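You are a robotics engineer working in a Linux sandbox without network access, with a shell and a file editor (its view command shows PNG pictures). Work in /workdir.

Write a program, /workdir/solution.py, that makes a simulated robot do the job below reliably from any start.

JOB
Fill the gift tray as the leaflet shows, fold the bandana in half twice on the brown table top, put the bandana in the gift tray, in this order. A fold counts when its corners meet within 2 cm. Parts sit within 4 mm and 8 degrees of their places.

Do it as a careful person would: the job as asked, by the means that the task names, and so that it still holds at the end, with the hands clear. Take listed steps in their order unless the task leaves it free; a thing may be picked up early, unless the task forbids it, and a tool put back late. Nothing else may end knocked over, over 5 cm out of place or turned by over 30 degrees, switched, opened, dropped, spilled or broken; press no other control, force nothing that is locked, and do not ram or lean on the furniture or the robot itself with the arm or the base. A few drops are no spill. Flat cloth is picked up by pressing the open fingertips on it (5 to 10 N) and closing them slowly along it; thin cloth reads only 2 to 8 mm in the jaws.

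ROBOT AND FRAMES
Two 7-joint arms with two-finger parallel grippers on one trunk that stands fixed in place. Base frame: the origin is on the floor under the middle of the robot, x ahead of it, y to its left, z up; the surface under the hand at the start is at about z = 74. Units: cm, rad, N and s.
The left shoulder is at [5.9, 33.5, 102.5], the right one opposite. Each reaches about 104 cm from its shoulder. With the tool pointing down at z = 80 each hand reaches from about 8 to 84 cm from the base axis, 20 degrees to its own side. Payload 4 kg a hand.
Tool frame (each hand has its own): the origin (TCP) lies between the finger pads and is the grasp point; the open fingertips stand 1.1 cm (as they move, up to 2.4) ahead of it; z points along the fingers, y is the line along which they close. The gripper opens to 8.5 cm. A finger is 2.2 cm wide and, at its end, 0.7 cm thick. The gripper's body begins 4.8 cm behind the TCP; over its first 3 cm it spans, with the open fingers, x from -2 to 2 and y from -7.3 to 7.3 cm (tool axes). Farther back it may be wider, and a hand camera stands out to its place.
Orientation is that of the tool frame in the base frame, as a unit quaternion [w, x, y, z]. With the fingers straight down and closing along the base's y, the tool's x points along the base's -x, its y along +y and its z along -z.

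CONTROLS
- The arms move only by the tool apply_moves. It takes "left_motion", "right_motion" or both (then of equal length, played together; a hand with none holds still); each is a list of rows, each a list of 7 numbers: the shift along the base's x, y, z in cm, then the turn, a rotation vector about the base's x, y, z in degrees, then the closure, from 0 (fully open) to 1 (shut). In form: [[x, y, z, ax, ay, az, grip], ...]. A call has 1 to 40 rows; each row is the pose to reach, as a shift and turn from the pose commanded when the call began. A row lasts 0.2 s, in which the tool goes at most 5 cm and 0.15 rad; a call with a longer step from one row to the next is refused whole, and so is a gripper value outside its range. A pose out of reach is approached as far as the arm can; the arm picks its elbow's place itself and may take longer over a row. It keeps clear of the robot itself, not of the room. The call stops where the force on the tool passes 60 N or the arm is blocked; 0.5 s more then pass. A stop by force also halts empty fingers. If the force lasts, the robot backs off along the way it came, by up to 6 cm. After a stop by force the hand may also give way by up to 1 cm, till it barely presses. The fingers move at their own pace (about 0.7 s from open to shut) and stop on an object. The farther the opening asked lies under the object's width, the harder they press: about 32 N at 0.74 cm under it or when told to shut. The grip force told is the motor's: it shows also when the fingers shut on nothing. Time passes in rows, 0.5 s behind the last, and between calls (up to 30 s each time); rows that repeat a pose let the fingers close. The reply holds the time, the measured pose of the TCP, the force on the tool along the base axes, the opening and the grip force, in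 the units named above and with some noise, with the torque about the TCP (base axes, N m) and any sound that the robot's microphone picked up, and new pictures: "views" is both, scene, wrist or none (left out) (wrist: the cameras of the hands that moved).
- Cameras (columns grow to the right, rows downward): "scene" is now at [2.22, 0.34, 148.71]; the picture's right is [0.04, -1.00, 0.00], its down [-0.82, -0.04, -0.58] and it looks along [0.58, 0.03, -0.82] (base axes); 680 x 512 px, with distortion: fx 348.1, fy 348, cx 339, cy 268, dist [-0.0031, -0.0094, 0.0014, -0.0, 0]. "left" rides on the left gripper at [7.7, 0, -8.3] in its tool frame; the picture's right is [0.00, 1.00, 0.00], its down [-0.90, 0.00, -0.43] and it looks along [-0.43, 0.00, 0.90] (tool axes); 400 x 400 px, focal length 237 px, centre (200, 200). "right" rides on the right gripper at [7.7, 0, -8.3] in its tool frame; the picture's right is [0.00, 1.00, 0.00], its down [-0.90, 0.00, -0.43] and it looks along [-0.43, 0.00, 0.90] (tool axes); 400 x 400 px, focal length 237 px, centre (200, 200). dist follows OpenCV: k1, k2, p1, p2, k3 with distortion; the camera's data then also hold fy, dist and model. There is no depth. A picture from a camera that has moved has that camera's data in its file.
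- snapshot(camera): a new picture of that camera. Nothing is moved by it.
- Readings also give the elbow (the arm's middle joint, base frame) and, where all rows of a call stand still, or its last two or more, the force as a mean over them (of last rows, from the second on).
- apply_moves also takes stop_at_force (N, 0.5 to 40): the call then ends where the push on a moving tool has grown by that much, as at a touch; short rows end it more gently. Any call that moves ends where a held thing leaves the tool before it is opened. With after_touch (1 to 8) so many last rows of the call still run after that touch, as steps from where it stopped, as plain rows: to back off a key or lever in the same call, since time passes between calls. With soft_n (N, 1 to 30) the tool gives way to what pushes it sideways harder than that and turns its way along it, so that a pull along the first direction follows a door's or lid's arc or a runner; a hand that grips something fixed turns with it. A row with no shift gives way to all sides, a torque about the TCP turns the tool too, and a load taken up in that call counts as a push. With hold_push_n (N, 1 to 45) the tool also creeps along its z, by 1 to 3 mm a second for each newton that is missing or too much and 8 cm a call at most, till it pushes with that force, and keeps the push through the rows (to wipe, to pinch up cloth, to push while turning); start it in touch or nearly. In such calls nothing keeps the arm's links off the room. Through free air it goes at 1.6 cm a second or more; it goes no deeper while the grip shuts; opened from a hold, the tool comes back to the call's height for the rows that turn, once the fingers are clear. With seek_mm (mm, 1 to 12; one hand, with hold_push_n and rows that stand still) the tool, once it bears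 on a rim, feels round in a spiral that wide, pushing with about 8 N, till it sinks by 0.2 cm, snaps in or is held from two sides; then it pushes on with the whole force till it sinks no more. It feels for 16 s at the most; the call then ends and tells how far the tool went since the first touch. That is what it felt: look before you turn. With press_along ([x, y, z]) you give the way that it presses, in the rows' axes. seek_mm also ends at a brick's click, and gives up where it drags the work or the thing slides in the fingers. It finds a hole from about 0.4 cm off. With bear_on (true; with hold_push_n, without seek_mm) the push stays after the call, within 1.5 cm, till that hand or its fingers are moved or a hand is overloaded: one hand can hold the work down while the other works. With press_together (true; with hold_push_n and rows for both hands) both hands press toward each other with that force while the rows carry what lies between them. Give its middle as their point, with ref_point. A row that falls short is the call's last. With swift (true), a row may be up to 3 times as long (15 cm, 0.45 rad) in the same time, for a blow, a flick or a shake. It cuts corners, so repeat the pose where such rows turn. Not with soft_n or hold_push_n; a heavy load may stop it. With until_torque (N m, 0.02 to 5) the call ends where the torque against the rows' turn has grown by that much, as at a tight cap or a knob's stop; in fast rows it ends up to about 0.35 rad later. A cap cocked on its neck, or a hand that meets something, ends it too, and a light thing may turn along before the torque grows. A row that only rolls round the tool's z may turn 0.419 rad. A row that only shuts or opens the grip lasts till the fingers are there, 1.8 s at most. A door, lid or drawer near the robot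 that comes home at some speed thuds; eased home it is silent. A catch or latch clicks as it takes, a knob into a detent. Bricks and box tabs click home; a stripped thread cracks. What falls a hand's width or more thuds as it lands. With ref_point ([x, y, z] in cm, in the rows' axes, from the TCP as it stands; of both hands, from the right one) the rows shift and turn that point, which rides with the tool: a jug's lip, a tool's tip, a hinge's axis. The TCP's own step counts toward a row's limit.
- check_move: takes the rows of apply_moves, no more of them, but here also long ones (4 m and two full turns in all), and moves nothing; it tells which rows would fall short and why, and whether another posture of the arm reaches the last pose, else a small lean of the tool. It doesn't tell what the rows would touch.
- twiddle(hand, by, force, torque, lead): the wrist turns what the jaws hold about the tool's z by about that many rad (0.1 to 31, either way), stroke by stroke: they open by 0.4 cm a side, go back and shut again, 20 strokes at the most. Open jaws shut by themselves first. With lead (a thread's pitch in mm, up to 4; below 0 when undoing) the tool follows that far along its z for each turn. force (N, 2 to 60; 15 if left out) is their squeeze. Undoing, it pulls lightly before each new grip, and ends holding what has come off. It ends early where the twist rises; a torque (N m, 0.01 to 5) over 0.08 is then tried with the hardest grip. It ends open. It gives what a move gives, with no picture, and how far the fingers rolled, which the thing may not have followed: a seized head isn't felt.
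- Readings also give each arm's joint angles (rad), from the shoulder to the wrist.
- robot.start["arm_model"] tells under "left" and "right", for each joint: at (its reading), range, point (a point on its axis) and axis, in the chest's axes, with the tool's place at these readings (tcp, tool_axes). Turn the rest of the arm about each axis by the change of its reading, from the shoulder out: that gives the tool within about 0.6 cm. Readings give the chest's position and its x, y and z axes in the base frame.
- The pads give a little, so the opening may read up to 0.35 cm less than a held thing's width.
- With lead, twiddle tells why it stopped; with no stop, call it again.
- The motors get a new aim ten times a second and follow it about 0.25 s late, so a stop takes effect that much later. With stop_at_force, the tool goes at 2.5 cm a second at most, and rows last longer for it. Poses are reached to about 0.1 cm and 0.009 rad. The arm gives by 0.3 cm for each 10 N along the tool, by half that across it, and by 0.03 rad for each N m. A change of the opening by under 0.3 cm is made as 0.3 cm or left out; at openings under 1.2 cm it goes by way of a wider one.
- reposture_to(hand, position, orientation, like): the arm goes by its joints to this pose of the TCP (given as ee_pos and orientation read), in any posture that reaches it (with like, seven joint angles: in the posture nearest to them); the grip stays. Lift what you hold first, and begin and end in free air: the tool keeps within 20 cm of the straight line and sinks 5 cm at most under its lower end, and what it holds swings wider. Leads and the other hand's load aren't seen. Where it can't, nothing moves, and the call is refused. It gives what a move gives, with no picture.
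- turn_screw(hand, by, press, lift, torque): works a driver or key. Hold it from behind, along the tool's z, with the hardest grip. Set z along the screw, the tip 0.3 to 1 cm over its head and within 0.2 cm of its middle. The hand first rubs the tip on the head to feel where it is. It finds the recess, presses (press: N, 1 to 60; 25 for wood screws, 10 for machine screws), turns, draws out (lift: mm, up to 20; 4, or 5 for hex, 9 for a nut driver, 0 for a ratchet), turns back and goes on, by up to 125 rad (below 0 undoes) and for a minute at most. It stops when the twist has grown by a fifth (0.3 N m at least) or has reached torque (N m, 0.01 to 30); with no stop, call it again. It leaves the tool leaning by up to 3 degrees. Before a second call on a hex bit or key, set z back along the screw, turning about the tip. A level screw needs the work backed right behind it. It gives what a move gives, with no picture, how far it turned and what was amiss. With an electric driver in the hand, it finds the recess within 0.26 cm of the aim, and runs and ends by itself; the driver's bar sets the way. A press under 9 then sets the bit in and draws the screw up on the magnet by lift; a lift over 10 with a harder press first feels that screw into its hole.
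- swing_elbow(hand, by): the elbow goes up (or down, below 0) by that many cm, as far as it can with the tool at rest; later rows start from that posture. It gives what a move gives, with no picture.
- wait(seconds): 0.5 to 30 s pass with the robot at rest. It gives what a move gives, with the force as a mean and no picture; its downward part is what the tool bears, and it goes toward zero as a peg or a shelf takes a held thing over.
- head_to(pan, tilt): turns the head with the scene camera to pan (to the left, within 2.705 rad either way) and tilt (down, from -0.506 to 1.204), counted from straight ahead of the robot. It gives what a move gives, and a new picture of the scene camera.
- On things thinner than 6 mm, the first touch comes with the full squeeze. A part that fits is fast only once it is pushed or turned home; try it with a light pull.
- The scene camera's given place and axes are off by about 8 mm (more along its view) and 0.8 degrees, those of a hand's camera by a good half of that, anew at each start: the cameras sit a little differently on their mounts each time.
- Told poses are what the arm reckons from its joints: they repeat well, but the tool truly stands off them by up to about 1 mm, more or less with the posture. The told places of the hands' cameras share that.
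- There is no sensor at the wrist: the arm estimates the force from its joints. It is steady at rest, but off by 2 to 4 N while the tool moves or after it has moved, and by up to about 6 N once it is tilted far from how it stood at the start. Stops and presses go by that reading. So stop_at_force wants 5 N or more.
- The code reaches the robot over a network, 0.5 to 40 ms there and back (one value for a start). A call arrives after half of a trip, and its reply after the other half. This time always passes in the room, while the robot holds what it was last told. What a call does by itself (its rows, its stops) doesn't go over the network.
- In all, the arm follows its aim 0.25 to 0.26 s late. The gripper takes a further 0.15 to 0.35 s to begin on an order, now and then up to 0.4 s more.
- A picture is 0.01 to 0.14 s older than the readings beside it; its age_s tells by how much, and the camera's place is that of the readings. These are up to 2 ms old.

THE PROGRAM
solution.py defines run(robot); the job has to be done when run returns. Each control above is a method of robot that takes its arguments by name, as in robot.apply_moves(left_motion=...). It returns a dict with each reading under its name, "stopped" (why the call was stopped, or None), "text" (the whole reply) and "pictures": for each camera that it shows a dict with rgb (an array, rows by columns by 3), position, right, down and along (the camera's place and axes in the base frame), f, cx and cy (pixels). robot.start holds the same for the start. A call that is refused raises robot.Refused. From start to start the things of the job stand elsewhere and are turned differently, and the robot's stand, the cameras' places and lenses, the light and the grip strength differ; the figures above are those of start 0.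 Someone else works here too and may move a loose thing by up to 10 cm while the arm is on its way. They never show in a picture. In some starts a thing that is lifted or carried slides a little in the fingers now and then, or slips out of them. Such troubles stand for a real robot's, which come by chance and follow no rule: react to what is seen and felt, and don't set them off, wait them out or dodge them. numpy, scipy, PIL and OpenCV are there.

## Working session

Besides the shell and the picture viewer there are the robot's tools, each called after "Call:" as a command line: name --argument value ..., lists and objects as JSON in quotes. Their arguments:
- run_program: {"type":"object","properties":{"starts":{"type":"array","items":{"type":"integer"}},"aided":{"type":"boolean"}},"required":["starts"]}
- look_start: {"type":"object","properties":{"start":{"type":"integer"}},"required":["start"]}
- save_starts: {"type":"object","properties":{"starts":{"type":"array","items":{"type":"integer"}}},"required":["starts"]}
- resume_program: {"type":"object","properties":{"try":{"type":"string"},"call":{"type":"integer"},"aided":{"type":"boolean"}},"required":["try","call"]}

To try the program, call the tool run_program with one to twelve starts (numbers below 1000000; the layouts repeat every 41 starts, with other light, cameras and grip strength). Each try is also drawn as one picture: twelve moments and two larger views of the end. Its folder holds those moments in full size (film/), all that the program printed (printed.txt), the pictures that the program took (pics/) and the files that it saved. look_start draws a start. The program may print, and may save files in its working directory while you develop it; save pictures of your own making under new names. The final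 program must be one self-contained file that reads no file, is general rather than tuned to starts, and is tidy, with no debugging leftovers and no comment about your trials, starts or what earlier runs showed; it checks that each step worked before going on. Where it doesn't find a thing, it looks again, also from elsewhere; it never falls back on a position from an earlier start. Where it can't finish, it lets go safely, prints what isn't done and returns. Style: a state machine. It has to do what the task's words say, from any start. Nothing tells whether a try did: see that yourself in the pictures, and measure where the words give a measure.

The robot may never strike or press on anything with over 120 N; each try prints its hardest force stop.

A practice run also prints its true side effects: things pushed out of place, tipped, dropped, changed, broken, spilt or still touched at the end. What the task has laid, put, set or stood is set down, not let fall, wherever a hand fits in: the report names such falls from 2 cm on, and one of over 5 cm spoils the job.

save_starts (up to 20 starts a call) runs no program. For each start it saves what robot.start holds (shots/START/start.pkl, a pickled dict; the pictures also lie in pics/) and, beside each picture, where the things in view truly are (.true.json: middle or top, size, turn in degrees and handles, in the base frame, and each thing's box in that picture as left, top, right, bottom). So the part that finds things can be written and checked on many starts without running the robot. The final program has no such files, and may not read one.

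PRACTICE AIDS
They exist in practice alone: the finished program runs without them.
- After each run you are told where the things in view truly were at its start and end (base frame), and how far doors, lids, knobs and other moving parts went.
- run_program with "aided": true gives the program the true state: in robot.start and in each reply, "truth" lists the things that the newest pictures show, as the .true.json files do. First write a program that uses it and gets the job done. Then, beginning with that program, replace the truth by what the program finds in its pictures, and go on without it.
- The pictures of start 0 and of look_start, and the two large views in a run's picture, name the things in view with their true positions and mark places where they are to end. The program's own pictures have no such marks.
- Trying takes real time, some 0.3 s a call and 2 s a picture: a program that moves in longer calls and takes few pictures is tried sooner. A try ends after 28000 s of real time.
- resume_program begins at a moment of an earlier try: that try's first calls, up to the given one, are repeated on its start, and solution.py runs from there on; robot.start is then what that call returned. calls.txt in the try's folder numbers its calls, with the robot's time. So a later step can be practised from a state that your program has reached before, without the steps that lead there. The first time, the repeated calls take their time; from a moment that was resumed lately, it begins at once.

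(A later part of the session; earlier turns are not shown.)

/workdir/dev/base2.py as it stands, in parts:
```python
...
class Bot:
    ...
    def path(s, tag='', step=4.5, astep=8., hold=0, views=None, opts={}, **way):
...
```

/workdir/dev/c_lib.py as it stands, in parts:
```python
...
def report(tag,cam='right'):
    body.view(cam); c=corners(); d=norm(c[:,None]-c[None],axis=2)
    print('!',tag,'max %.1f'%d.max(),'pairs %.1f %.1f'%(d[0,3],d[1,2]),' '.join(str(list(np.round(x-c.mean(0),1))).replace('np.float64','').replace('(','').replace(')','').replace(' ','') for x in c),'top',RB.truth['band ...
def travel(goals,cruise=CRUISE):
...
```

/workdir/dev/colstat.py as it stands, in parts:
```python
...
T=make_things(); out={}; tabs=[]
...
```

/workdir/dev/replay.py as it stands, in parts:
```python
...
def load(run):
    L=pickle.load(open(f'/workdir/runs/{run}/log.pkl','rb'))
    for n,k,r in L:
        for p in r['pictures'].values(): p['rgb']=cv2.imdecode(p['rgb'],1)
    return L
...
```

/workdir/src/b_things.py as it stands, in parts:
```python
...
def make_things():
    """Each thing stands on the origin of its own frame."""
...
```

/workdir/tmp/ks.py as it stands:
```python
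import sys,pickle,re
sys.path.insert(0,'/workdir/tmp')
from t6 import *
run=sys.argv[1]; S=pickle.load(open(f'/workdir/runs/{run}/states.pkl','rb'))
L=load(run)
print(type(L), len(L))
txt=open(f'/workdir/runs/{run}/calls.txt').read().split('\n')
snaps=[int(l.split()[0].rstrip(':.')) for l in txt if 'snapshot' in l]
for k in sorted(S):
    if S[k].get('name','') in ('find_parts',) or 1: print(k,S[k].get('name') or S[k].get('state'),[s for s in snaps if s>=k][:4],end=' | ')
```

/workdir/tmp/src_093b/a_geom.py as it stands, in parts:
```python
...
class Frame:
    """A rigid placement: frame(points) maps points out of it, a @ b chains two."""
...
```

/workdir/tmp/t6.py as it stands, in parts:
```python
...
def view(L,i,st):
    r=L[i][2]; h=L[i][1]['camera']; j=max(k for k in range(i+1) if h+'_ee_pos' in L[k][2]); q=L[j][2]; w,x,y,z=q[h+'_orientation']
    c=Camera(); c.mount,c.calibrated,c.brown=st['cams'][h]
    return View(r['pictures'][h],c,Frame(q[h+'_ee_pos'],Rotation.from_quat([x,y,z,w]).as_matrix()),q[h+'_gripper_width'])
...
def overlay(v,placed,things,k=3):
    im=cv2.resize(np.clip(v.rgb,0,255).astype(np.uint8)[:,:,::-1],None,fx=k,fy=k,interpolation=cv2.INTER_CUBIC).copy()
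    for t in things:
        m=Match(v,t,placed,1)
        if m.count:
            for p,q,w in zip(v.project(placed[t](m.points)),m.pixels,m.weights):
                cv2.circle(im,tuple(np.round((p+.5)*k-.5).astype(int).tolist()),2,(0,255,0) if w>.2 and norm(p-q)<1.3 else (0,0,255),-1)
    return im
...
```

```bash
cd /workdir && sed -n 1,44p runs/129_start236/calls.log | cut -c1-175; grep -h "^mount.*tray" runs/129_*/calls.log runs/124_*/calls.log | sed 's/np.int64//g; s/np.float64//g' | cut -c1-200; cat tmp/t6.py; cat dev/off.py; cat dev/replay.py
```

```text
STATE survey None 0
1 repos t8.0 r10 hand=left pos[-0.41  0.34  0.86  1.71 -0.27  1.22  0.3 ] 
2 repos t15.1 r19 hand=right p[-0.42  0.34  0.86  1.71 -0.27  1.22  0.3 ] 
3 head_ t16.2 r22 pan=-0.1 tilt=0.95 
4 snaps t0.0 r24 camera=scene 
  found insert 0.96 298 0.77 [53.82 -5.28 74.  ] 116.6 [ 0. -0.  1.]
  found insert 0.96 369 0.96 [53.79 -5.26 74.  ] -63.6 [-0.  0.  1.]
  found divider 0.92 148 0.99 [59.87  9.38 74.  ] -173.3 [ 0. -0.  1.]
  found tray 0.98 142 0.81 [ 53.78 -29.93  74.  ] 79.7 [-0.  0.  1.]
  leaflet 0.90777093 (array([ 77.5, -11.5,  74. ]), np.float64(-80.0))
5 apply t20.9 r31  r[12] [ 53.84 -29.9  101.  ] F[-0.2, -0.6, -0.7] w8.51 g0.1 q[ 0.4  1.3 -0. ] 
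6 snaps t0.0 r32 camera=right 
7 apply t23.4 r36  r[10] [ 50.73  -8.3  101.99] F[1.0, -0.3, 0.7] w8.51 g0.1 q[ 0.6  1.4 -1.5] 
8 snaps t0.0 r38 camera=right 
9 apply t25.2 r41  r[6] [53.8  -5.21 87.99] F[1.3, 1.4, -0.7] w8.51 g0.0 q[ 0.4  1.1 -1. ] 
10 snaps t0.0 r42 camera=right 
11 apply t30.0 r49  r[21] [53.78 -5.26 88.03] F[-1.9, 0.1, 1.1] w8.51 g0.1 q[-0.2  1.1  1.2] 
12 snaps t0.0 r54 camera=right 
13 apply t31.9 r57  r[7] [ 50.81   2.72 101.99] F[1.2, 1.7, -0.8] w8.51 g0.1 q[-0.3  1.5  1.6] 
14 snaps t0.0 r59 camera=right 
  found insert 0.98 159 0.59 [55.01 -4.81 74.  ] 116.4 [-0.  0.  1.]
  found insert 0.98 182 0.76 [54.89 -4.54 74.  ] -63.8 [-0. -0.  1.]
  found tray 0.99 45 0.63 [ 56.63 -30.87  74.  ] 79.6 [0. 0. 1.]
  found insert 0.98 160 0.47 [54.83 -5.46 74.  ] 117.0 [0. 0. 1.]
  found insert 0.98 273 0.78 [54.62 -5.16 74.01] -63.9 [-0. -0.  1.]
  found divider 0.98 112 0.82 [60.75  9.96 74.  ] -173.7 [-0. -0.  1.]
  found insert 0.98 74 0.24 [55.07 -5.49 74.  ] 116.2 [-0. -0.  1.]
  found insert 0.98 126 0.39 [54.98 -5.53 74.  ] -63.6 [0. 0. 1.]
  found insert 0.96 110 0.36 [54.74 -4.55 74.  ] -63.7 [ 0. -0.  1.]
  found insert 0.96 76 0.24 [54.59 -4.27 74.  ] 115.5 [-0.  0.  1.]
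  found insert 0.97 310 0.86 [54.78 -5.03 74.01] -63.8 [0. 0. 1.]
  found insert 0.97 194 0.53 [54.66 -4.8  74.  ] 116.3 [0. 0. 1.]
  found divider 0.98 119 0.91 [60.89 10.09 74.  ] -173.8 [-0.  0.  1.]
mount [-0.04 -0.26  1.07 -0.27 -0.2  -0.23] [('insert', (np.int64(1526), np.float64(0.9688888888888889))), ('divider', (np.int64(339), np.float64(0.9685714285714285))), ('tray
  leaflet 0.9096111 (array([ 79.5, -12. ,  74. ]), np.float64(-80.0))
ribs 7.8134885
  found green 0.7 386 0.94 [42.03 -5.03 74.  ] 14.8 [0. 0. 1.]
  found blue 0.75 231 0.98 [ 35.02 -20.85  74.  ] 39.5 [0. 0. 1.]
  found pink 0.56 230 0.94 [36.12  7.2  74.  ] 88.6 [ 0. -0.  1.]
  found yellow 0.92 267 0.97 [42.05  5.14 74.  ] 113.9 [-0. -0.  1.]
  found pot 0.96 150 1.0 [ 70.76 -11.26  74.01] 108.5 [0. 0. 1.]
  found gold ring 0.88 191 1.0 [40.17 -9.71 73.99] -17.9 [-0.  0.  1.]
  found silver ring 0.91 255 1.0 [41.36 -0.15 74.  ] -73.1 [-0. -0.  1.]
mount [-0.04 -0.27  1.08 -0.27 -0.21 -0.26]
mount [ 0.08  0.13 -0.43 -0.17  0.27  0.09] [('insert', ((1561), (0.9695652173913043))), ('divider', ((415), (0.9367945823927766))), ('tray', ((271), (0.8237082066869301)))]
mount [ 0.04 -0.38  0.01  0.05  0.25 -0.03] [('insert', ((1530), (0.9883720930232558))), ('divider', ((485), (0.9738955823293173))), ('tray', ((235), (0.9108527131782945)))]
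mount [ 0.12  0.7   0.83 -0.32 -0.16 -0.31] [('insert', ((1620), (0.9759036144578314))), ('divider', ((458), (0.9723991507430998))), ('tray', ((278), (0.8938906752411575)))]
mount [ 0.22 -0.2  -0.28 -0.08  0.24 -0.25] [('insert', ((1413), (0.9846689895470383))), ('divider', ((510), (0.9205776173285198))), ('tray', ((180), (0.8450704225352113)))]
mount [ 0.25  0.43 -0.02 -0.34 -0.26  0.58] [('insert', ((1471), (0.9533376539209333))), ('divider', ((470), (0.8703703703703703))), ('tray', ((183), (0.7887931034482759)))]
mount [-0.04 -0.26  1.07 -0.27 -0.2  -0.23] [('insert', ((1526), (0.9688888888888889))), ('divider', ((339), (0.9685714285714285))), ('tray', ((229), (0.693939393939394)))]
mount [ 0.35  0.19  0.83 -0.16 -0.03 -0.32] [('insert', ((1467), (0.9747508305647841))), ('divider', ((435), (0.9275053304904051))), ('tray', ((224), (0.875)))]
mount [ 0.18 -0.58 -0.17 -0.08 -0.24  0.36] [('insert', ((1593), (0.9527511961722488))), ('divider', ((545), (0.9284497444633731))), ('tray', ((280), (0.8562691131498471)))]
mount [-0.26 -0.31  0.48  0.12  0.24 -0.06] [('insert', ((1523), (0.9590680100755667))), ('divider', ((502), (0.8948306595365418))), ('tray', ((337), (0.8938992042440318)))]
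mount [-0.57  0.26  0.15  0.45 -0.33 -0.14] [('insert', ((1389), (0.9830148619957537))), ('divider', ((270), (0.9507042253521126))), ('tray', ((299), (0.8794117647058823)))]
mount [-0.5   0.06 -0.03 -0.02 -0.35  0.35] [('insert', ((1372), (0.9849246231155779))), ('divider', ((461), (0.987152034261242))), ('tray', ((124), (0.8794326241134752)))]
mount [-0.21  0.02  0.04 -0.   -0.37  0.18] [('insert', ((1480), (0.9788359788359788))), ('divider', ((523), (0.9757462686567164))), ('tray', ((251), (0.8838028169014085)))]
mount [-0.26 -0.06 -1.01 -0.15 -0.44 -0.45] [('insert', ((1328), (0.9526542324246772))), ('divider', ((477), (0.9714867617107943))), ('tray', ((100), (0.9900990099009901)))]
mount [-0.03  0.12 -0.06  0.09 -0.44 -0.34] [('insert', ((1503), (0.9791530944625407))), ('divider', ((446), (0.9911111111111112))), ('tray', ((195), (0.874439461883408)))]
mount [-0.06 -0.22  0.17 -0.47 -0.14  0.15] [('insert', ((1510), (0.9556962025316456))), ('divider', ((476), (0.9734151329243353))), ('tray', ((283), (0.844776119402985)))]
mount [-0.01  0.1  -0.09  0.16  0.33  0.14] [('insert', ((1506), (0.9811074918566776))), ('divider', ((492), (0.9425287356321839))), ('tray', ((289), (0.9116719242902208)))]
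mount [-0.02  0.57 -0.58  0.04  0.07 -0.19] [('insert', ((1403), (0.949255751014885))), ('divider', ((439), (0.9543478260869566))), ('tray', ((152), (0.8735632183908046)))]
mount [ 0.06  0.13  0.01 -0.8   0.29  0.13] [('insert', ((1477), (0.989946380697051))), ('divider', ((553), (0.9735915492957746))), ('tray', ((194), (0.8699551569506726)))]
mount [-0.16 -0.34 -0.62  0.09  0.41 -0.21] [('insert', ((1608), (0.9858982219497241))), ('divider', ((450), (0.9911894273127754))), ('tray', ((213), (0.8658536585365854)))]
mount [-0.26  0.04  0.21  0.13  0.15 -0.24] [('insert', ((1562), (0.9768605378361476))), ('divider', ((454), (0.9399585921325052))), ('tray', ((275), (0.9046052631578947)))]
import sys; sys.path.insert(0,'/workdir/dev')
from off import *
def view(L,i,st):
    r=L[i][2]; h=L[i][1]['camera']; j=max(k for k in range(i+1) if h+'_ee_pos' in L[k][2]); q=L[j][2]; w,x,y,z=q[h+'_orientation']
    c=Camera(); c.mount,c.calibrated,c.brown=st['cams'][h]
    return View(r['pictures'][h],c,Frame(q[h+'_ee_pos'],Rotation.from_quat([x,y,z,w]).as_matrix()),q[h+'_gripper_width'])
def tru(L,i,n): return [t for t in L[i][2]['truth'] if NM.get(t['name'])==n and 'centre' in t][0]
def overlay(v,placed,things,k=3):
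    im=cv2.resize(np.clip(v.rgb,0,255).astype(np.uint8)[:,:,::-1],None,fx=k,fy=k,interpolation=cv2.INTER_CUBIC).copy()
    for t in things:
        m=Match(v,t,placed,1)
        if m.count:
            for p,q,w in zip(v.project(placed[t](m.points)),m.pixels,m.weights):
                cv2.circle(im,tuple(np.round((p+.5)*k-.5).astype(int).tolist()),2,(0,255,0) if w>.2 and norm(p-q)<1.3 else (0,0,255),-1)
    return im
if __name__=='__main__':
    run=sys.argv[1]; L=load(run); S=pickle.load(open(f'/workdir/runs/{run}/states.pkl','rb')); T=make_things(); ims=[]
    for i in map(int,sys.argv[2:]):
        st=S[max(k for k in S if k<=i)]; v=view(L,i,st); t,d=tru(L,i,'tray'),tru(L,i,'divider')
        placed={T['tray']:Frame(*st['placed']['tray']),T['divider']:frame(*d['centre'][:2],d['centre'][2]-1.8,d['yaw'])}
        placed[T['tray']].p[:2]=t['centre'][:2]
        r=fit([v],placed,{T['tray']:(placed[T['tray']],freedom((.3,.3,.05),(.1,.1,2))),T['divider']:(placed[T['divider']],freedom((.2,.2,.04),(.4,.4,1)))})
        print(i,st['cams']['right'][0],list(r.values()),'tray',placed[T['tray']].p,round(heading(placed[T['tray']].R[:,0]),2),t['centre'],t['yaw'],'div',placed[T['divider']].p,round(heading(placed[T['divider']].R[:,0]),2),d['centre'],d['yaw'],d['tilt'])
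        ims.append(overlay(v,placed,list(placed),2))
    cv2.imwrite('/workdir/tmp/m.png',np.hstack(ims[:2]))
# offline harness: solution.py namespace + replay of a run's log
import sys,os; sys.path.insert(0,'/workdir/dev')
from replay import *
os.makedirs('/workdir/tmp/rp',exist_ok=True); os.chdir('/workdir/tmp/rp')
exec(compile(open('/workdir/solution.py').read(),'/workdir/solution.py','exec'),globals())
def begin(run):
    global LOG
    LOG=Logged(Replay(run)); setup(LOG)
import sys,os,pickle,cv2,numpy as np
class Done(Exception): pass
def load(run):
    L=pickle.load(open(f'/workdir/runs/{run}/log.pkl','rb'))
    for n,k,r in L:
        for p in r['pictures'].values(): p['rgb']=cv2.imdecode(p['rgb'],1)
    return L
class Replay:
    class Refused(Exception): pass
    def __init__(s,run): s.L=load(run); s.start=s.L[0][2]; s.i=0
    def __getattr__(s,name):
        def call(**kw):
            s.i+=1
            while s.i<len(s.L) and s.L[s.i][0]!=name and name=='snapshot': s.i+=1
            if s.i>=len(s.L): raise Done()
            if s.L[s.i][0]!=name: s.i-=1
            return s.L[s.i][2]
        return call
if __name__=='__main__':
    os.makedirs('/workdir/tmp/rp',exist_ok=True); os.chdir('/workdir/tmp/rp')
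    G={}; exec(compile(open('/workdir/solution.py').read(),'/workdir/solution.py','exec'),G)
    for r in sys.argv[1:]:
        G['run'](Replay(r)); print('==',r); print(''.join(l for l in open('calls.log') if not l[0].isdigit()))
```

```bash
cd /workdir && cat > tmp/u1.py <<'E'
import sys; sys.path.insert(0,'/workdir/tmp')
from t6 import *
run=sys.argv[1]; L=load(run); S=pickle.load(open(f'/workdir/runs/{run}/states.pkl','rb')); T=make_things(); st=S[14]
placed={T[n]:Frame(*p) for n,p in st['placed'].items()}
print(placed[T['tray']].p)
ims=[overlay(view(L,i,st),placed,[T['tray']],1) for i in (6,8,10,12,14)]
cv2.imwrite('/workdir/tmp/m.png',np.vstack([np.hstack(ims[:3]),np.hstack(ims[3:]+[ims[0]*0])]))
E
python3 tmp/u1.py 129_start236
```

```text
[ 56.93 -30.45  73.99]
```

View /workdir/tmp/m.png

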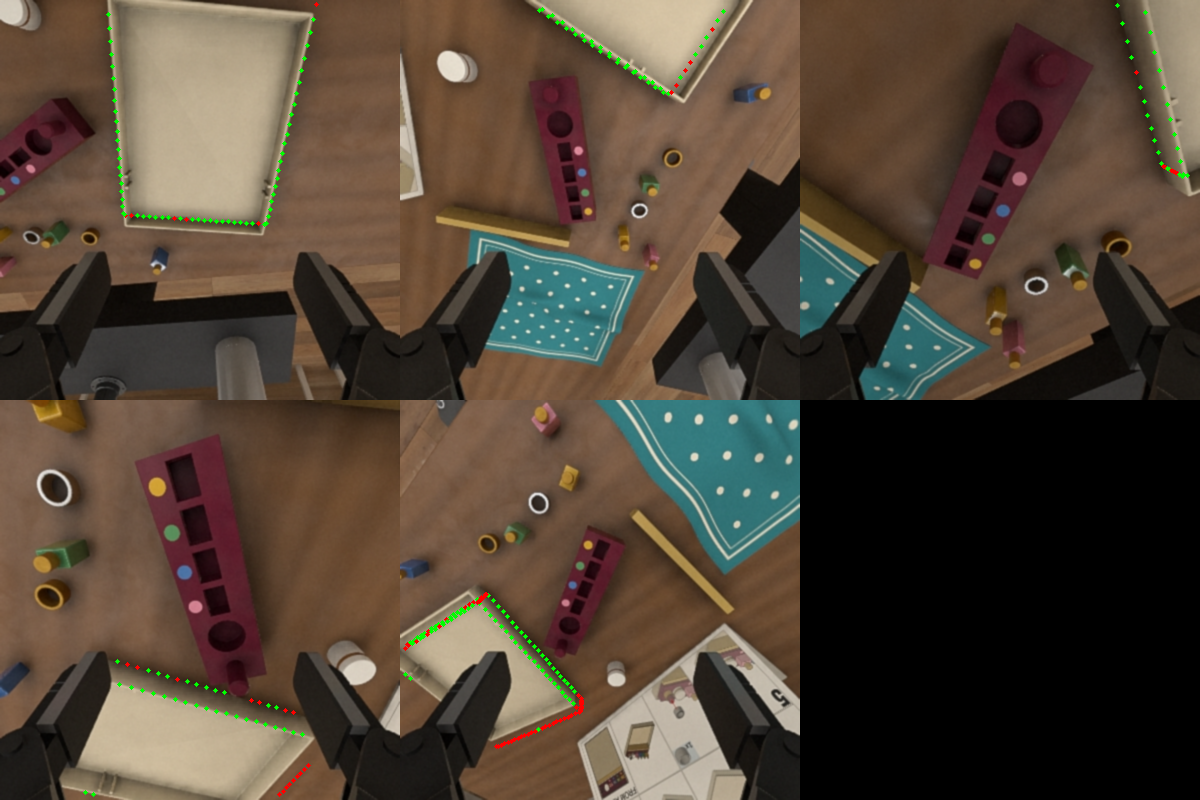

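```bash
cd /workdir && cat > tmp/u2.py <<'E'
import sys; sys.path.insert(0,'/workdir/tmp')
from t6 import *
np.set_printoptions(precision=1,suppress=True,linewidth=150)
for run,first in (('129_start233',206),('129_start235',0),('129_start241',0)):
    L=load(run)
    idx=[i for i,(n,k,r) in enumerate(L) if n=='check_move']
    i=first or idx[1]
    print(run,i,L[i][2]['text'][:100]); print(np.array(L[i][1]['right_motion']))
    j=max(k for k in range(i) if 'right_joint angles' in L[k][2]); print(L[j][2]['right_joint angles'],L[j][2]['right_ee_pos'])
    j=min(k for k in range(i,len(L)) if L[k][0]=='apply_moves'); print(L[j][2]['right_joint angles'], L[j+1][2].get('right_joint angles'))
print(L[0][2]['arm_model']['right']['range'])
E
python3 tmp/u2.py; grep -n "STATE return_tray" runs/129_start241/calls.log | head -2; python3 tmp/ks.py 129_start241 | tr '|' '\n' | grep -E 'return|turn_tray' | head -4
```

```text
129_start233 206 right hand would fall short: row 5, 6, 7, 10 (row 5: joint 7 at its end (1 is at the shoulder); shor
[[  -3.5   -5.3   -8.6   50.2    9.5 -171.2    0.3]
 [  -3.5   -5.3  -13.2   50.2    9.5 -171.2    0.3]
 [  -3.5   -5.3  -13.2   50.2    9.5 -171.2    0.3]
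 [  -3.5   -5.3  -13.2   50.2    9.5 -171.2    0.3]
 [  -1.5    2.7  -16.2   50.2    9.5 -171.2    0.3]
 [  -1.7    2.7  -20.8   50.2    9.5 -171.2    1. ]
 [  -1.7    2.7   -4.7   50.2    9.5 -171.2    1. ]
 [ -10.6   18.2   -5.   -47.5  -51.9  158.     1. ]
 [ -10.6   10.2   -8.   -47.5  -51.9  158.     1. ]
 [ -10.6   -2.6  -20.3  -47.5  -51.9  158.     1. ]]
[0.635, 0.714, -0.019, 1.056, 0.009, 1.201, -0.649] [56.71, 5.5, 97.63]
[0.635, 0.714, -0.019, 1.056, 0.009, 1.199, -0.651] [0.635, 0.714, -0.019, 1.056, 0.009, 1.199, -0.651]
129_start235 234 right hand would fall short: row 8 (row 8: the arm would meet the other arm; short by 14.7 cm and 3.
[[  -6.8   -8.    -9.    39.2   -0.6 -175.1    0.3]
 [  -6.8   -8.   -13.6   39.2   -0.6 -175.1    0.3]
 [  -6.8   -8.   -13.6   39.2   -0.6 -175.1    0.3]
 [  -6.8   -8.   -13.6   39.2   -0.6 -175.1    0.3]
 [  -4.8    0.   -16.6   39.2   -0.6 -175.1    0.3]
 [  -5.     0.   -21.1   39.2   -0.6 -175.1    1. ]
 [  -5.     0.    -5.    39.2   -0.6 -175.1    1. ]
 [ -14.1   23.6   -5.3  -36.6  -43.5  164.5    1. ]
 [ -14.    15.6   -8.3  -36.6  -43.5  164.5    1. ]
 [ -13.9    2.9  -20.6  -36.6  -43.5  164.5    1. ]]
[0.597, 0.942, -0.023, 0.574, 0.026, 1.627, -0.611] [59.92, 3.99, 97.99]
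[0.391, 0.616, -0.461, 1.648, 0.77, 0.785, 1.48] [0.557, 0.836, -0.401, 1.578, 1.035, 0.71, 1.566]
129_start241 207 every row is in reach
[[  -6.9   -7.9   -9.    38.9   -0.3 -175.3    0.3]
 [  -6.9   -7.9  -13.6   38.9   -0.3 -175.3    0.3]
 [  -6.9   -7.9  -13.6   38.9   -0.3 -175.3    0.3]
 [  -6.9   -7.9  -13.6   38.9   -0.3 -175.3    0.3]
 [  -4.9    0.1  -16.6   38.9   -0.3 -175.3    0.3]
 [  -5.2    0.1  -21.1   38.9   -0.3 -175.3    1. ]
 [  -5.2    0.1   -5.    38.9   -0.3 -175.3    1. ]
 [ -12.1   23.7   -5.3  -36.3  -43.8  164.4    1. ]
 [ -12.1   15.7   -8.3  -36.3  -43.8  164.4    1. ]
 [ -12.     2.9  -20.6  -36.3  -43.8  164.4    1. ]]
[0.574, 0.887, -0.14, 0.696, 0.11, 1.566, -0.665] [57.99, 4.0, 97.99]
[0.44, 0.679, -0.545, 1.566, 0.838, 1.028, 1.405] [0.531, 0.838, -0.496, 1.627, 1.131, 0.764, 1.459]
[[-3.05433, 3.05433], [-2.19911, 2.19911], [-3.05433, 3.05433], [0.03491, 2.53073], [-3.05433, 3.05433], [-2.04204, 2.04204], [-3.05433, 3.05433]]
563:STATE return_tray None 0
583:STATE return_tray None 1
 228 turn_tray [228, 230, 233, 241] 
 239 turn_tray [241, 244, 246, 248] 
 270 return_tray [270, 275, 280, 285] 
 275 return_tray [275, 280, 285, 290] 
```

```bash
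cd /workdir && wc -l src/*.py && cat src/d_motion.py
```

```text
   166 src/a_geom.py
    93 src/b_things.py
   355 src/c_vision.py
   198 src/d_motion.py
   346 src/e_scene.py
   608 src/f_parts.py
   444 src/g_cloth.py
   219 src/h_job.py
  2429 total


# ---------------------------------------------------------------- moving

HANDS, WIDE_OPEN = ('left', 'right'), 8.5
FINGERS_DOWN = np.diag([-1., 1., -1.])
WRIST_TO_TCP, ARM_SPAN = 30.95, (28., 71.5)        # the span from shoulder to wrist in which the arm works well
RESTING_JOINTS = [-.4, .35, .9, 1.7, -.3, 1.2, .3]


class Trouble(Exception):
    """A step that did not work."""


class Stance:
    """A tool pose as its TCP, its yaw (counted on past a full turn) and the lean of the fingers, with the opening."""

    def __init__(self, p, yaw, lean=(0, 0), opening=WIDE_OPEN):
        self.p, self.yaw, self.lean, self.opening = vec(*p), float(yaw), vec(*lean[:2]), opening

    @classmethod
    def of(cls, tool, near_yaw, opening):
        fingers = tool.R[:, 2]
        lean = level(fingers) * angle_between(fingers, -UP)
        upright = turn(np.cross(lean, UP)).T @ tool.R @ FINGERS_DOWN
        return cls(tool.p, nearest_turn(heading(upright[:, 0]), near_yaw), lean, opening)

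    @classmethod
    def by_tips(cls, tips, yaw, lean, opening):
        stance = cls(tips, yaw, lean, opening)
        return stance.but(by=-stance.tool.R[:, 2] * tip_reach(opening))

    @property
    def tool(self):
        return Frame(self.p, turn((self.lean[1], -self.lean[0], 0)) @ turn((0, 0, self.yaw)) @ FINGERS_DOWN)

    def but(self, by=(0, 0, 0), z=None, opening=None):
        p = self.p + by
        return Stance(p if z is None else at_height(p, z), self.yaw, self.lean, self.opening if opening is None else opening)

    def mix(self, other, t):
        """The stance part of the way to another. A lean that has gone round with the yaw does so on the way: the load stays level."""
        spin, lean, final = other.yaw - self.yaw, complex(*self.lean), complex(*other.lean)
        round_with = min((0, np.radians(spin)), key=lambda angle: abs(final * np.exp(-1j * angle) - lean))
        lean = (lean + (final * np.exp(-1j * round_with) - lean) * t) * np.exp(1j * round_with * t)
        return Stance(self.p + (other.p - self.p) * t, self.yaw + spin * t, (lean.real, lean.imag), self.opening + (other.opening - self.opening) * t)

    def steps_to(self, other, step):
        turning = np.hypot(other.yaw - self.yaw, 1.3 * norm(other.lean - self.lean))
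        return max(1, int(np.ceil(max(norm(other.p - self.p) / step, turning / min(8, 3 + 4 * step)) - 1e-6)))


class Arm:
    """The kinematics of one arm, to try a way in thought before going it."""

    def __init__(self, start, hand):
        model, chest = start['arm_model'][hand], Frame(start['chest position'], np.array(start['chest axes']).T)
        self.zero, self.range = vec(*model['at']), np.array(model['range'])
        self.pivots, self.axes = chest(model['point']), [unit(chest.R @ axis) for axis in model['axis']]
        self.tool = chest @ Frame(model['tcp'], Rotation.from_matrix(np.array(model['tool_axes']).T).as_matrix())
        self.shoulder = vec(5.9, 33.5 if hand == 'left' else -33.5, 102.5)

    def bearing(self, p):
        return heading(p - self.shoulder)

    def span(self, tool):
        return norm(tool.p - WRIST_TO_TCP * tool.R[:, 2] - self.shoulder)

    def stance(self, tool, opening):
        """The stance of this tool pose that keeps the last joint nearest to its middle."""
        return Stance.of(tool, self.bearing(tool.p) + 180, opening)

    def braced(self, stance, push):
        """The stance to ask for so that the arm, which gives up and outward, takes this one under a downward push."""
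        outward = level(stance.p - self.shoulder) * push
        return Stance(stance.p - .024 * outward - .075 * push * UP, stance.yaw, stance.lean - .05 * outward[:2], stance.opening)

    def forward(self, q):
        R, shift, pivots, axes = np.eye(3), np.zeros(3), [], []
        for pivot, axis, angle in zip(self.pivots, self.axes, q - self.zero):
            pivots.append(R @ pivot + shift)
            axes.append(R @ axis)
            R = R @ cv2.Rodrigues(axis * angle)[0]
            shift = pivots[-1] - R @ pivot
        p = R @ self.tool.p + shift
        return p, R @ self.tool.R, np.vstack([np.cross(axes, p - np.array(pivots)).T, 30 * np.array(axes).T])

    def follow(self, q, stances):
        """The joint angles at the end of a way through these stances; None where the arm can't go it."""
        q = vec(*q)
        slack = np.minimum(np.minimum(q - self.range[:, 0], self.range[:, 1] - q) - .03, .08)
        for a, b in zip(stances, stances[1:]):
            n = int(np.ceil(a.steps_to(b, 5) / 2))
            for goal in (a.mix(b, (k + 1) / n).tool for k in range(n)):
                for _ in range(10):
                    p, R, J = self.forward(q)
                    miss = np.r_[goal.p - p, 30 * cv2.Rodrigues(goal.R @ R.T)[0].ravel()]
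                    if norm(miss) < .15:
                        break
                    q += J.T @ np.linalg.solve(J @ J.T + .5 * np.eye(6), miss * min(1, 6 / norm(miss)))
                else:
                    return None
                if (q < self.range[:, 0] + slack).any() or (q > self.range[:, 1] - slack).any():
                    return None
        return q


class Body:
    """The robot: its arms, its cameras and its latest readings."""

    def __init__(self, robot):
        self.robot, self.reading = robot, robot.start
        self.arms = {hand: Arm(robot.start, hand) for hand in HANDS}
        self.cameras = {name: Camera() for name in HANDS + ('scene',)}
        self.asked = {hand: WIDE_OPEN for hand in HANDS}

    def joints(self, hand):
        return self.reading[hand + '_joint angles']

    def width(self, hand):
        return self.reading[hand + '_gripper_width']

    def holds(self, hand):
        return self.reading[hand + '_grasp_force'] > 3 and self.width(hand) > .12

    def tool(self, hand):
        w, x, y, z = self.reading[hand + '_orientation']
        return Frame(self.reading[hand + '_ee_pos'], Rotation.from_quat([x, y, z, w]).as_matrix())

    def stance(self, hand):
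        tool, roll = self.tool(hand), np.degrees(self.joints(hand)[6]) * (1 if hand == 'right' else -1)
        return Stance.of(tool, self.arms[hand].bearing(tool.p) + 180 + roll, self.asked[hand])

    def can_go(self, hand, way):
        return self.arms[hand].follow(self.joints(hand), [self.stance(hand)] + way) is not None

    def view(self, name):
        self.reading = {**self.reading, **self.robot.snapshot(camera=name)}
        picture, camera = self.reading['pictures'][name], self.cameras[name]
        if name in HANDS:
            return View(picture, camera, self.tool(name), self.width(name))
        return View(picture, camera, limbs=np.vstack([self.limbs(hand) for hand in HANDS]))

    def limbs(self, hand):
        """Points along an arm, from the trunk to the hand."""
        shoulder, tool = self.arms[hand].shoulder, self.tool(hand)
        joints = [shoulder * (0, .3, 1), shoulder, self.reading[hand + '_elbow'], tool((0, 0, -WRIST_TO_TCP)), tool((0, 0, -5))]
        return np.vstack([np.linspace(a, b, 12) for a, b in zip(joints, joints[1:])])

    def go(self, ways, step=4.5, rest=0, **options):
        """Takes each hand through its list of stances, all in step. Tells why the move was stopped, or None."""
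        rows, last = {hand: [] for hand in ways}, {hand: self.stance(hand) for hand in ways}
        for goals in zip(*ways.values()):
            n = max(last[hand].steps_to(goal, step) for hand, goal in zip(ways, goals))
            for hand, goal in zip(ways, goals):
                rows[hand] += [last[hand].mix(goal, (k + 1) / n) for k in range(n)]
                last[hand] = goal
        rows = {hand: rows[hand] + [last[hand]] * rest for hand in ways}
        while any(rows.values()):
            now = {hand: self.stance(hand) for hand in ways}
            n = min(sum(1 for _ in itertools.takewhile(lambda s: abs(s.yaw - now[hand].yaw) < 160, rows[hand][:40])) for hand in ways)
            stopped = self.send({hand: rows[hand][:n] for hand in ways}, options)
            if stopped:
                return stopped
            if not options and any(norm(self.tool(hand).p - rows[hand][n - 1].p) > 1.5 for hand in ways):
                return 'the arm fell short'
            rows = {hand: rows[hand][n:] for hand in ways}
        return None

    def motions(self, rows):
        tools = {hand: self.tool(hand) for hand in rows}
        return {hand + '_motion': [[*(s.p - tool.p).tolist(), *turn_of(s.tool.R @ tool.R.T).tolist(),
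                                    float(np.clip(1 - s.opening / WIDE_OPEN, 0, 1))] for s in rows[hand]] for hand, tool in tools.items()}

    def send(self, rows, options):
        self.reading = self.robot.apply_moves(**self.motions(rows), **options)
        self.asked.update({hand: stances[-1].opening for hand, stances in rows.items()})
        return self.reading['stopped']

    def can_go_together(self, ways):
        """Asks the robot whether the arms can go these ways in step without meeting."""
        text = self.robot.check_move(**self.motions(ways))['text']
        print('  check', text[:200])  #D
        return 'every row is in reach' in text

    def move(self, hand, *way, **settings):
        """A move through free air, which has to arrive."""
        stopped = self.go({hand: way}, **settings)
        if stopped:
            raise Trouble(f'the {hand} hand was stopped: {stopped}')

    def reposture(self, hand, stance):
        """Takes an arm by its joints to a stance at its side, which also undoes any winding up of its joints."""
        x, y, z, w = Rotation.from_matrix(stance.tool.R).as_quat().tolist()
        self.reading = self.robot.reposture_to(hand=hand, position=stance.p.tolist(), orientation=[w, x, y, z], like=RESTING_JOINTS)

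    def grip(self, hand, opening):
        return self.go({hand: [self.stance(hand).but(opening=opening)]})
```

```bash
cd /workdir && cat src/h_job.py
```

```text
# ---------------------------------------------------------------- the job

MOST_ATTEMPTS, MOST_TROUBLES = 24, 8                # at one state, and steps that may fail, for one part or fold


class Job:
    """The state machine. Each state does one step, checks it, and gives the state to go on with."""

    def __init__(self, robot):
        self.body = Body(robot)
        self.scene = Scene(self.body)
        self.handler = Handler(self.body, self.scene)
        self.folder = self.part = self.outline = None
        self.drawn = self.stowed = self.bedded = False
        self.visits, self.attempt = collections.Counter(), 0

    def run(self):
        state = self.survey
        while state:
            key = state.__name__, self.part, self.folder and self.folder.folds
            self.attempt = self.visits[key]
            self.visits[key] += 1
            hopeless = self.attempt >= (MOST_TROUBLES if state == self.recover else MOST_ATTEMPTS)
            print('STATE', key[0], self.part and self.part.name, self.attempt); keep_state(self, key[0])  #D
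            try:
                self.scene.unwind()
                state = self.give_up() if hopeless else state()
            except Exception as trouble:            # a step that failed, a refused call or a picture that makes no sense
                print(f'{key[0]}: {trouble}')
                print('!', key[0], self.part and self.part.name, str(trouble)[:90]); traceback.print_exc(file=sys.stdout)  #D
                state = None if hopeless else self.recover

    def waiting(self):
        """The parts that are not in their seats yet, in the leaflet's order."""
        return [self.scene.things[name] for name in PARTS if self.scene.things[name] not in self.scene.hosts]

    # ---- filling the tray

    def survey(self):
        self.scene.survey(self.attempt)
        self.folder = Folder(self.body, self.scene)
        return self.find_parts

    def find_parts(self):
        self.scene.locate(*self.waiting())
        return self.fetch_tray

    def fetch_tray(self):
        poses = self.handler.nearer_poses()
        if self.attempt > 3 or not any(map(self.handler.tray_way, poses)):
            return self.next_part
        self.handler.slide_tray(poses)
        self.scene.track_tray()
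        return self.fetch_tray

    def next_part(self):
        self.part = next(iter(self.waiting()), None)
        return self.take_part if self.part else self.check_tray

    def take_part(self):
        self.scene.locate(*self.waiting())
        if self.handler.has_dropped_in(self.part):
            return self.check_part
        plan = self.handler.choose(self.part)
        if not plan:
            return self.push_part
        if not self.handler.take(plan):
            return self.take_part
        self.handler.lift()
        return {'seat': self.seat_part, 'set down': self.set_part_down, 'turn over': self.turn_part_over}[plan.purpose]

    def push_part(self):
        """A part that can't be gripped where it lies is pushed to another place."""
        self.handler.push(self.part)
        return self.take_part

    def seat_part(self):
        return self.check_part if self.handler.seat() else self.set_part_down

    def set_part_down(self):
        self.handler.set_down()
        return self.take_part

    def turn_part_over(self):
        self.handler.turn_over()
        return self.take_part

    def check_part(self):
        """A part that doesn't show in its seat, not even after a new look at the whole tray, has to be sought."""
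        scene, thing = self.scene, self.part
        if self.handler.sits(thing, self.handler.looks_at(thing)):
            return self.next_part
        print('! not seated', thing.name)  #D
        scene.track_tray()
        if not self.handler.sits(thing, self.handler.looks_at(thing)):
            print('! not seated twice', thing.name)  #D
            scene.forget(thing, scene.placed[thing].p)
        return self.next_part

    def check_tray(self):
        """All parts have to show in their seats still, but for the ring that lies under the other."""
        view = self.scene.track_tray()
        for thing in [self.scene.things[name] for name in PARTS if name != 'gold ring']:
            if not self.handler.sits(thing, itertools.chain([view], self.handler.looks_at(thing))):
                print(f'the {thing.name} does not show in its seat')
                print('! unsure', thing.name)  #D
        off_centre = abs(self.handler.misfit(self.scene.insert)[0][0]) > .27
        return self.centre_insert if off_centre and self.attempt < 3 else self.check_bandana

    def centre_insert(self):
        print('! centre', self.handler.misfit(self.scene.insert)[0])  #D
        self.handler.centre_insert()
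        return self.check_tray

    # ---- the bandana

    def check_bandana(self):
        """Tells from a picture how far the bandana has got."""
        folder = self.folder
        self.outline = folder.outline()
        folds = self.outline.folds()
        probe('seen%s' % folds, folder.leading)  #D
        if folds == 2 and folder.overhang(self.outline) < 4 or self.stowed:
            return self.smooth_bandana
        if folds is None or folds > folder.folds:
            print('the bandana does not lie neatly')
            print('! untidy', np.sort(norm(np.roll(self.outline.corners, -1, 0) - self.outline.corners, axis=1)))  #D
            folds = folder.folds
        folder.folds = folds
        return (self.fold_once if self.drawn else self.draw_bandana, self.fold_again, self.turn_tray)[folds]

    def draw_bandana(self):
        self.folder.draw_smooth(self.outline)
        self.drawn = True
        return self.check_bandana

    def fold_once(self):
        self.folder.first_fold(self.outline, self.attempt)
        return self.check_bandana

    def fold_again(self):
        self.folder.second_fold(self.outline, self.attempt)
        return self.check_bandana

    def turn_tray(self):
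        """Sees to it that the folded bandana can be drawn to a wall of its bed."""
        self.scene.track_tray()
        if self.folder.lanes(self.outline, self.scene.placed[self.scene.tray]):
            return self.stow_bandana
        self.handler.slide_tray(pose for pose in self.handler.turned_poses()
                                if any(cost < 3 for cost, _, _ in self.folder.lanes(self.outline, pose)))
        return self.turn_tray

    def stow_bandana(self):
        self.stowed = self.folder.stow(self.outline)
        return self.check_bandana

    def smooth_bandana(self):
        self.scene.confirm(self.scene.tray, self.outline.view) or self.scene.track_tray()
        if self.attempt and self.folder.overhang(self.outline) < .4 * (self.attempt - 1):
            self.bedded = True
            return self.return_tray
        self.folder.smooth(self.outline)
        return self.check_bandana

    def return_tray(self):
        """A tray that the hand has moved goes back to its place."""
        home, pose = self.handler.tray_home, self.scene.placed[self.scene.tray]
        if home is None or norm(home.p - pose.p) < 3.5 and angle_between(home.R[:, 0], pose.R[:, 0]) < 20:
            return self.finish
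        self.handler.slide_tray(home.shifted(short * level(pose.p - home.p)) for short in (0, 1.5, 3))
        self.scene.track_tray()
        return self.return_tray

    # ---- ending, and getting over a step that failed

    def finish(self):
        self.scene.park('right')
        print('the tray is filled, and the folded bandana lies in it')

    def free_hands(self):
        body, scene, handler = self.body, self.scene, self.handler
        if handler.grip is not None or not scene.left_holds_part():
            handler.withdraw_left()
        if handler.grip is not None and body.holds('right'):
            scene.track_tray()
            handler.set_down()
        elif handler.grip is not None:
            scene.forget(handler.plan.thing, body.tool('right').p)
            handler.let_go(WIDE_OPEN / 2)
        elif scene.left_holds_part():
            return scene.park('right')
        elif self.folder:
            self.folder.put_down()
        scene.park(*HANDS)

    def recover(self):
        self.free_hands()
        if self.part is None and not self.scene.hosts:
            return self.survey
        self.scene.track_tray()
        return self.find_parts if self.waiting() else self.return_tray if self.bedded else self.check_bandana

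    def give_up(self):
        left = [f'seating the {thing.name}' for thing in self.waiting()]
        left += ['the first fold', 'the second fold'][self.folder.folds if self.folder else 0:]
        left += ['putting the tray back' if self.bedded else 'laying the bandana in its bed']
        print('not done: ' + ', '.join(left))
        print('! GAVE UP', left[0])  #D
        if self.body.holds('right') or self.body.holds('left'):
            self.body.go({hand: [self.body.stance(hand).but(z=TABLE + 2.5)] for hand in HANDS if self.body.holds(hand)}, step=.5, stop_at_force=6)
        self.body.go({hand: [self.body.stance(hand).but(opening=min(self.body.width(hand) + 2, WIDE_OPEN))] for hand in HANDS})
        self.scene.park(*HANDS)


def run(robot):
    Job(robot).run()
```

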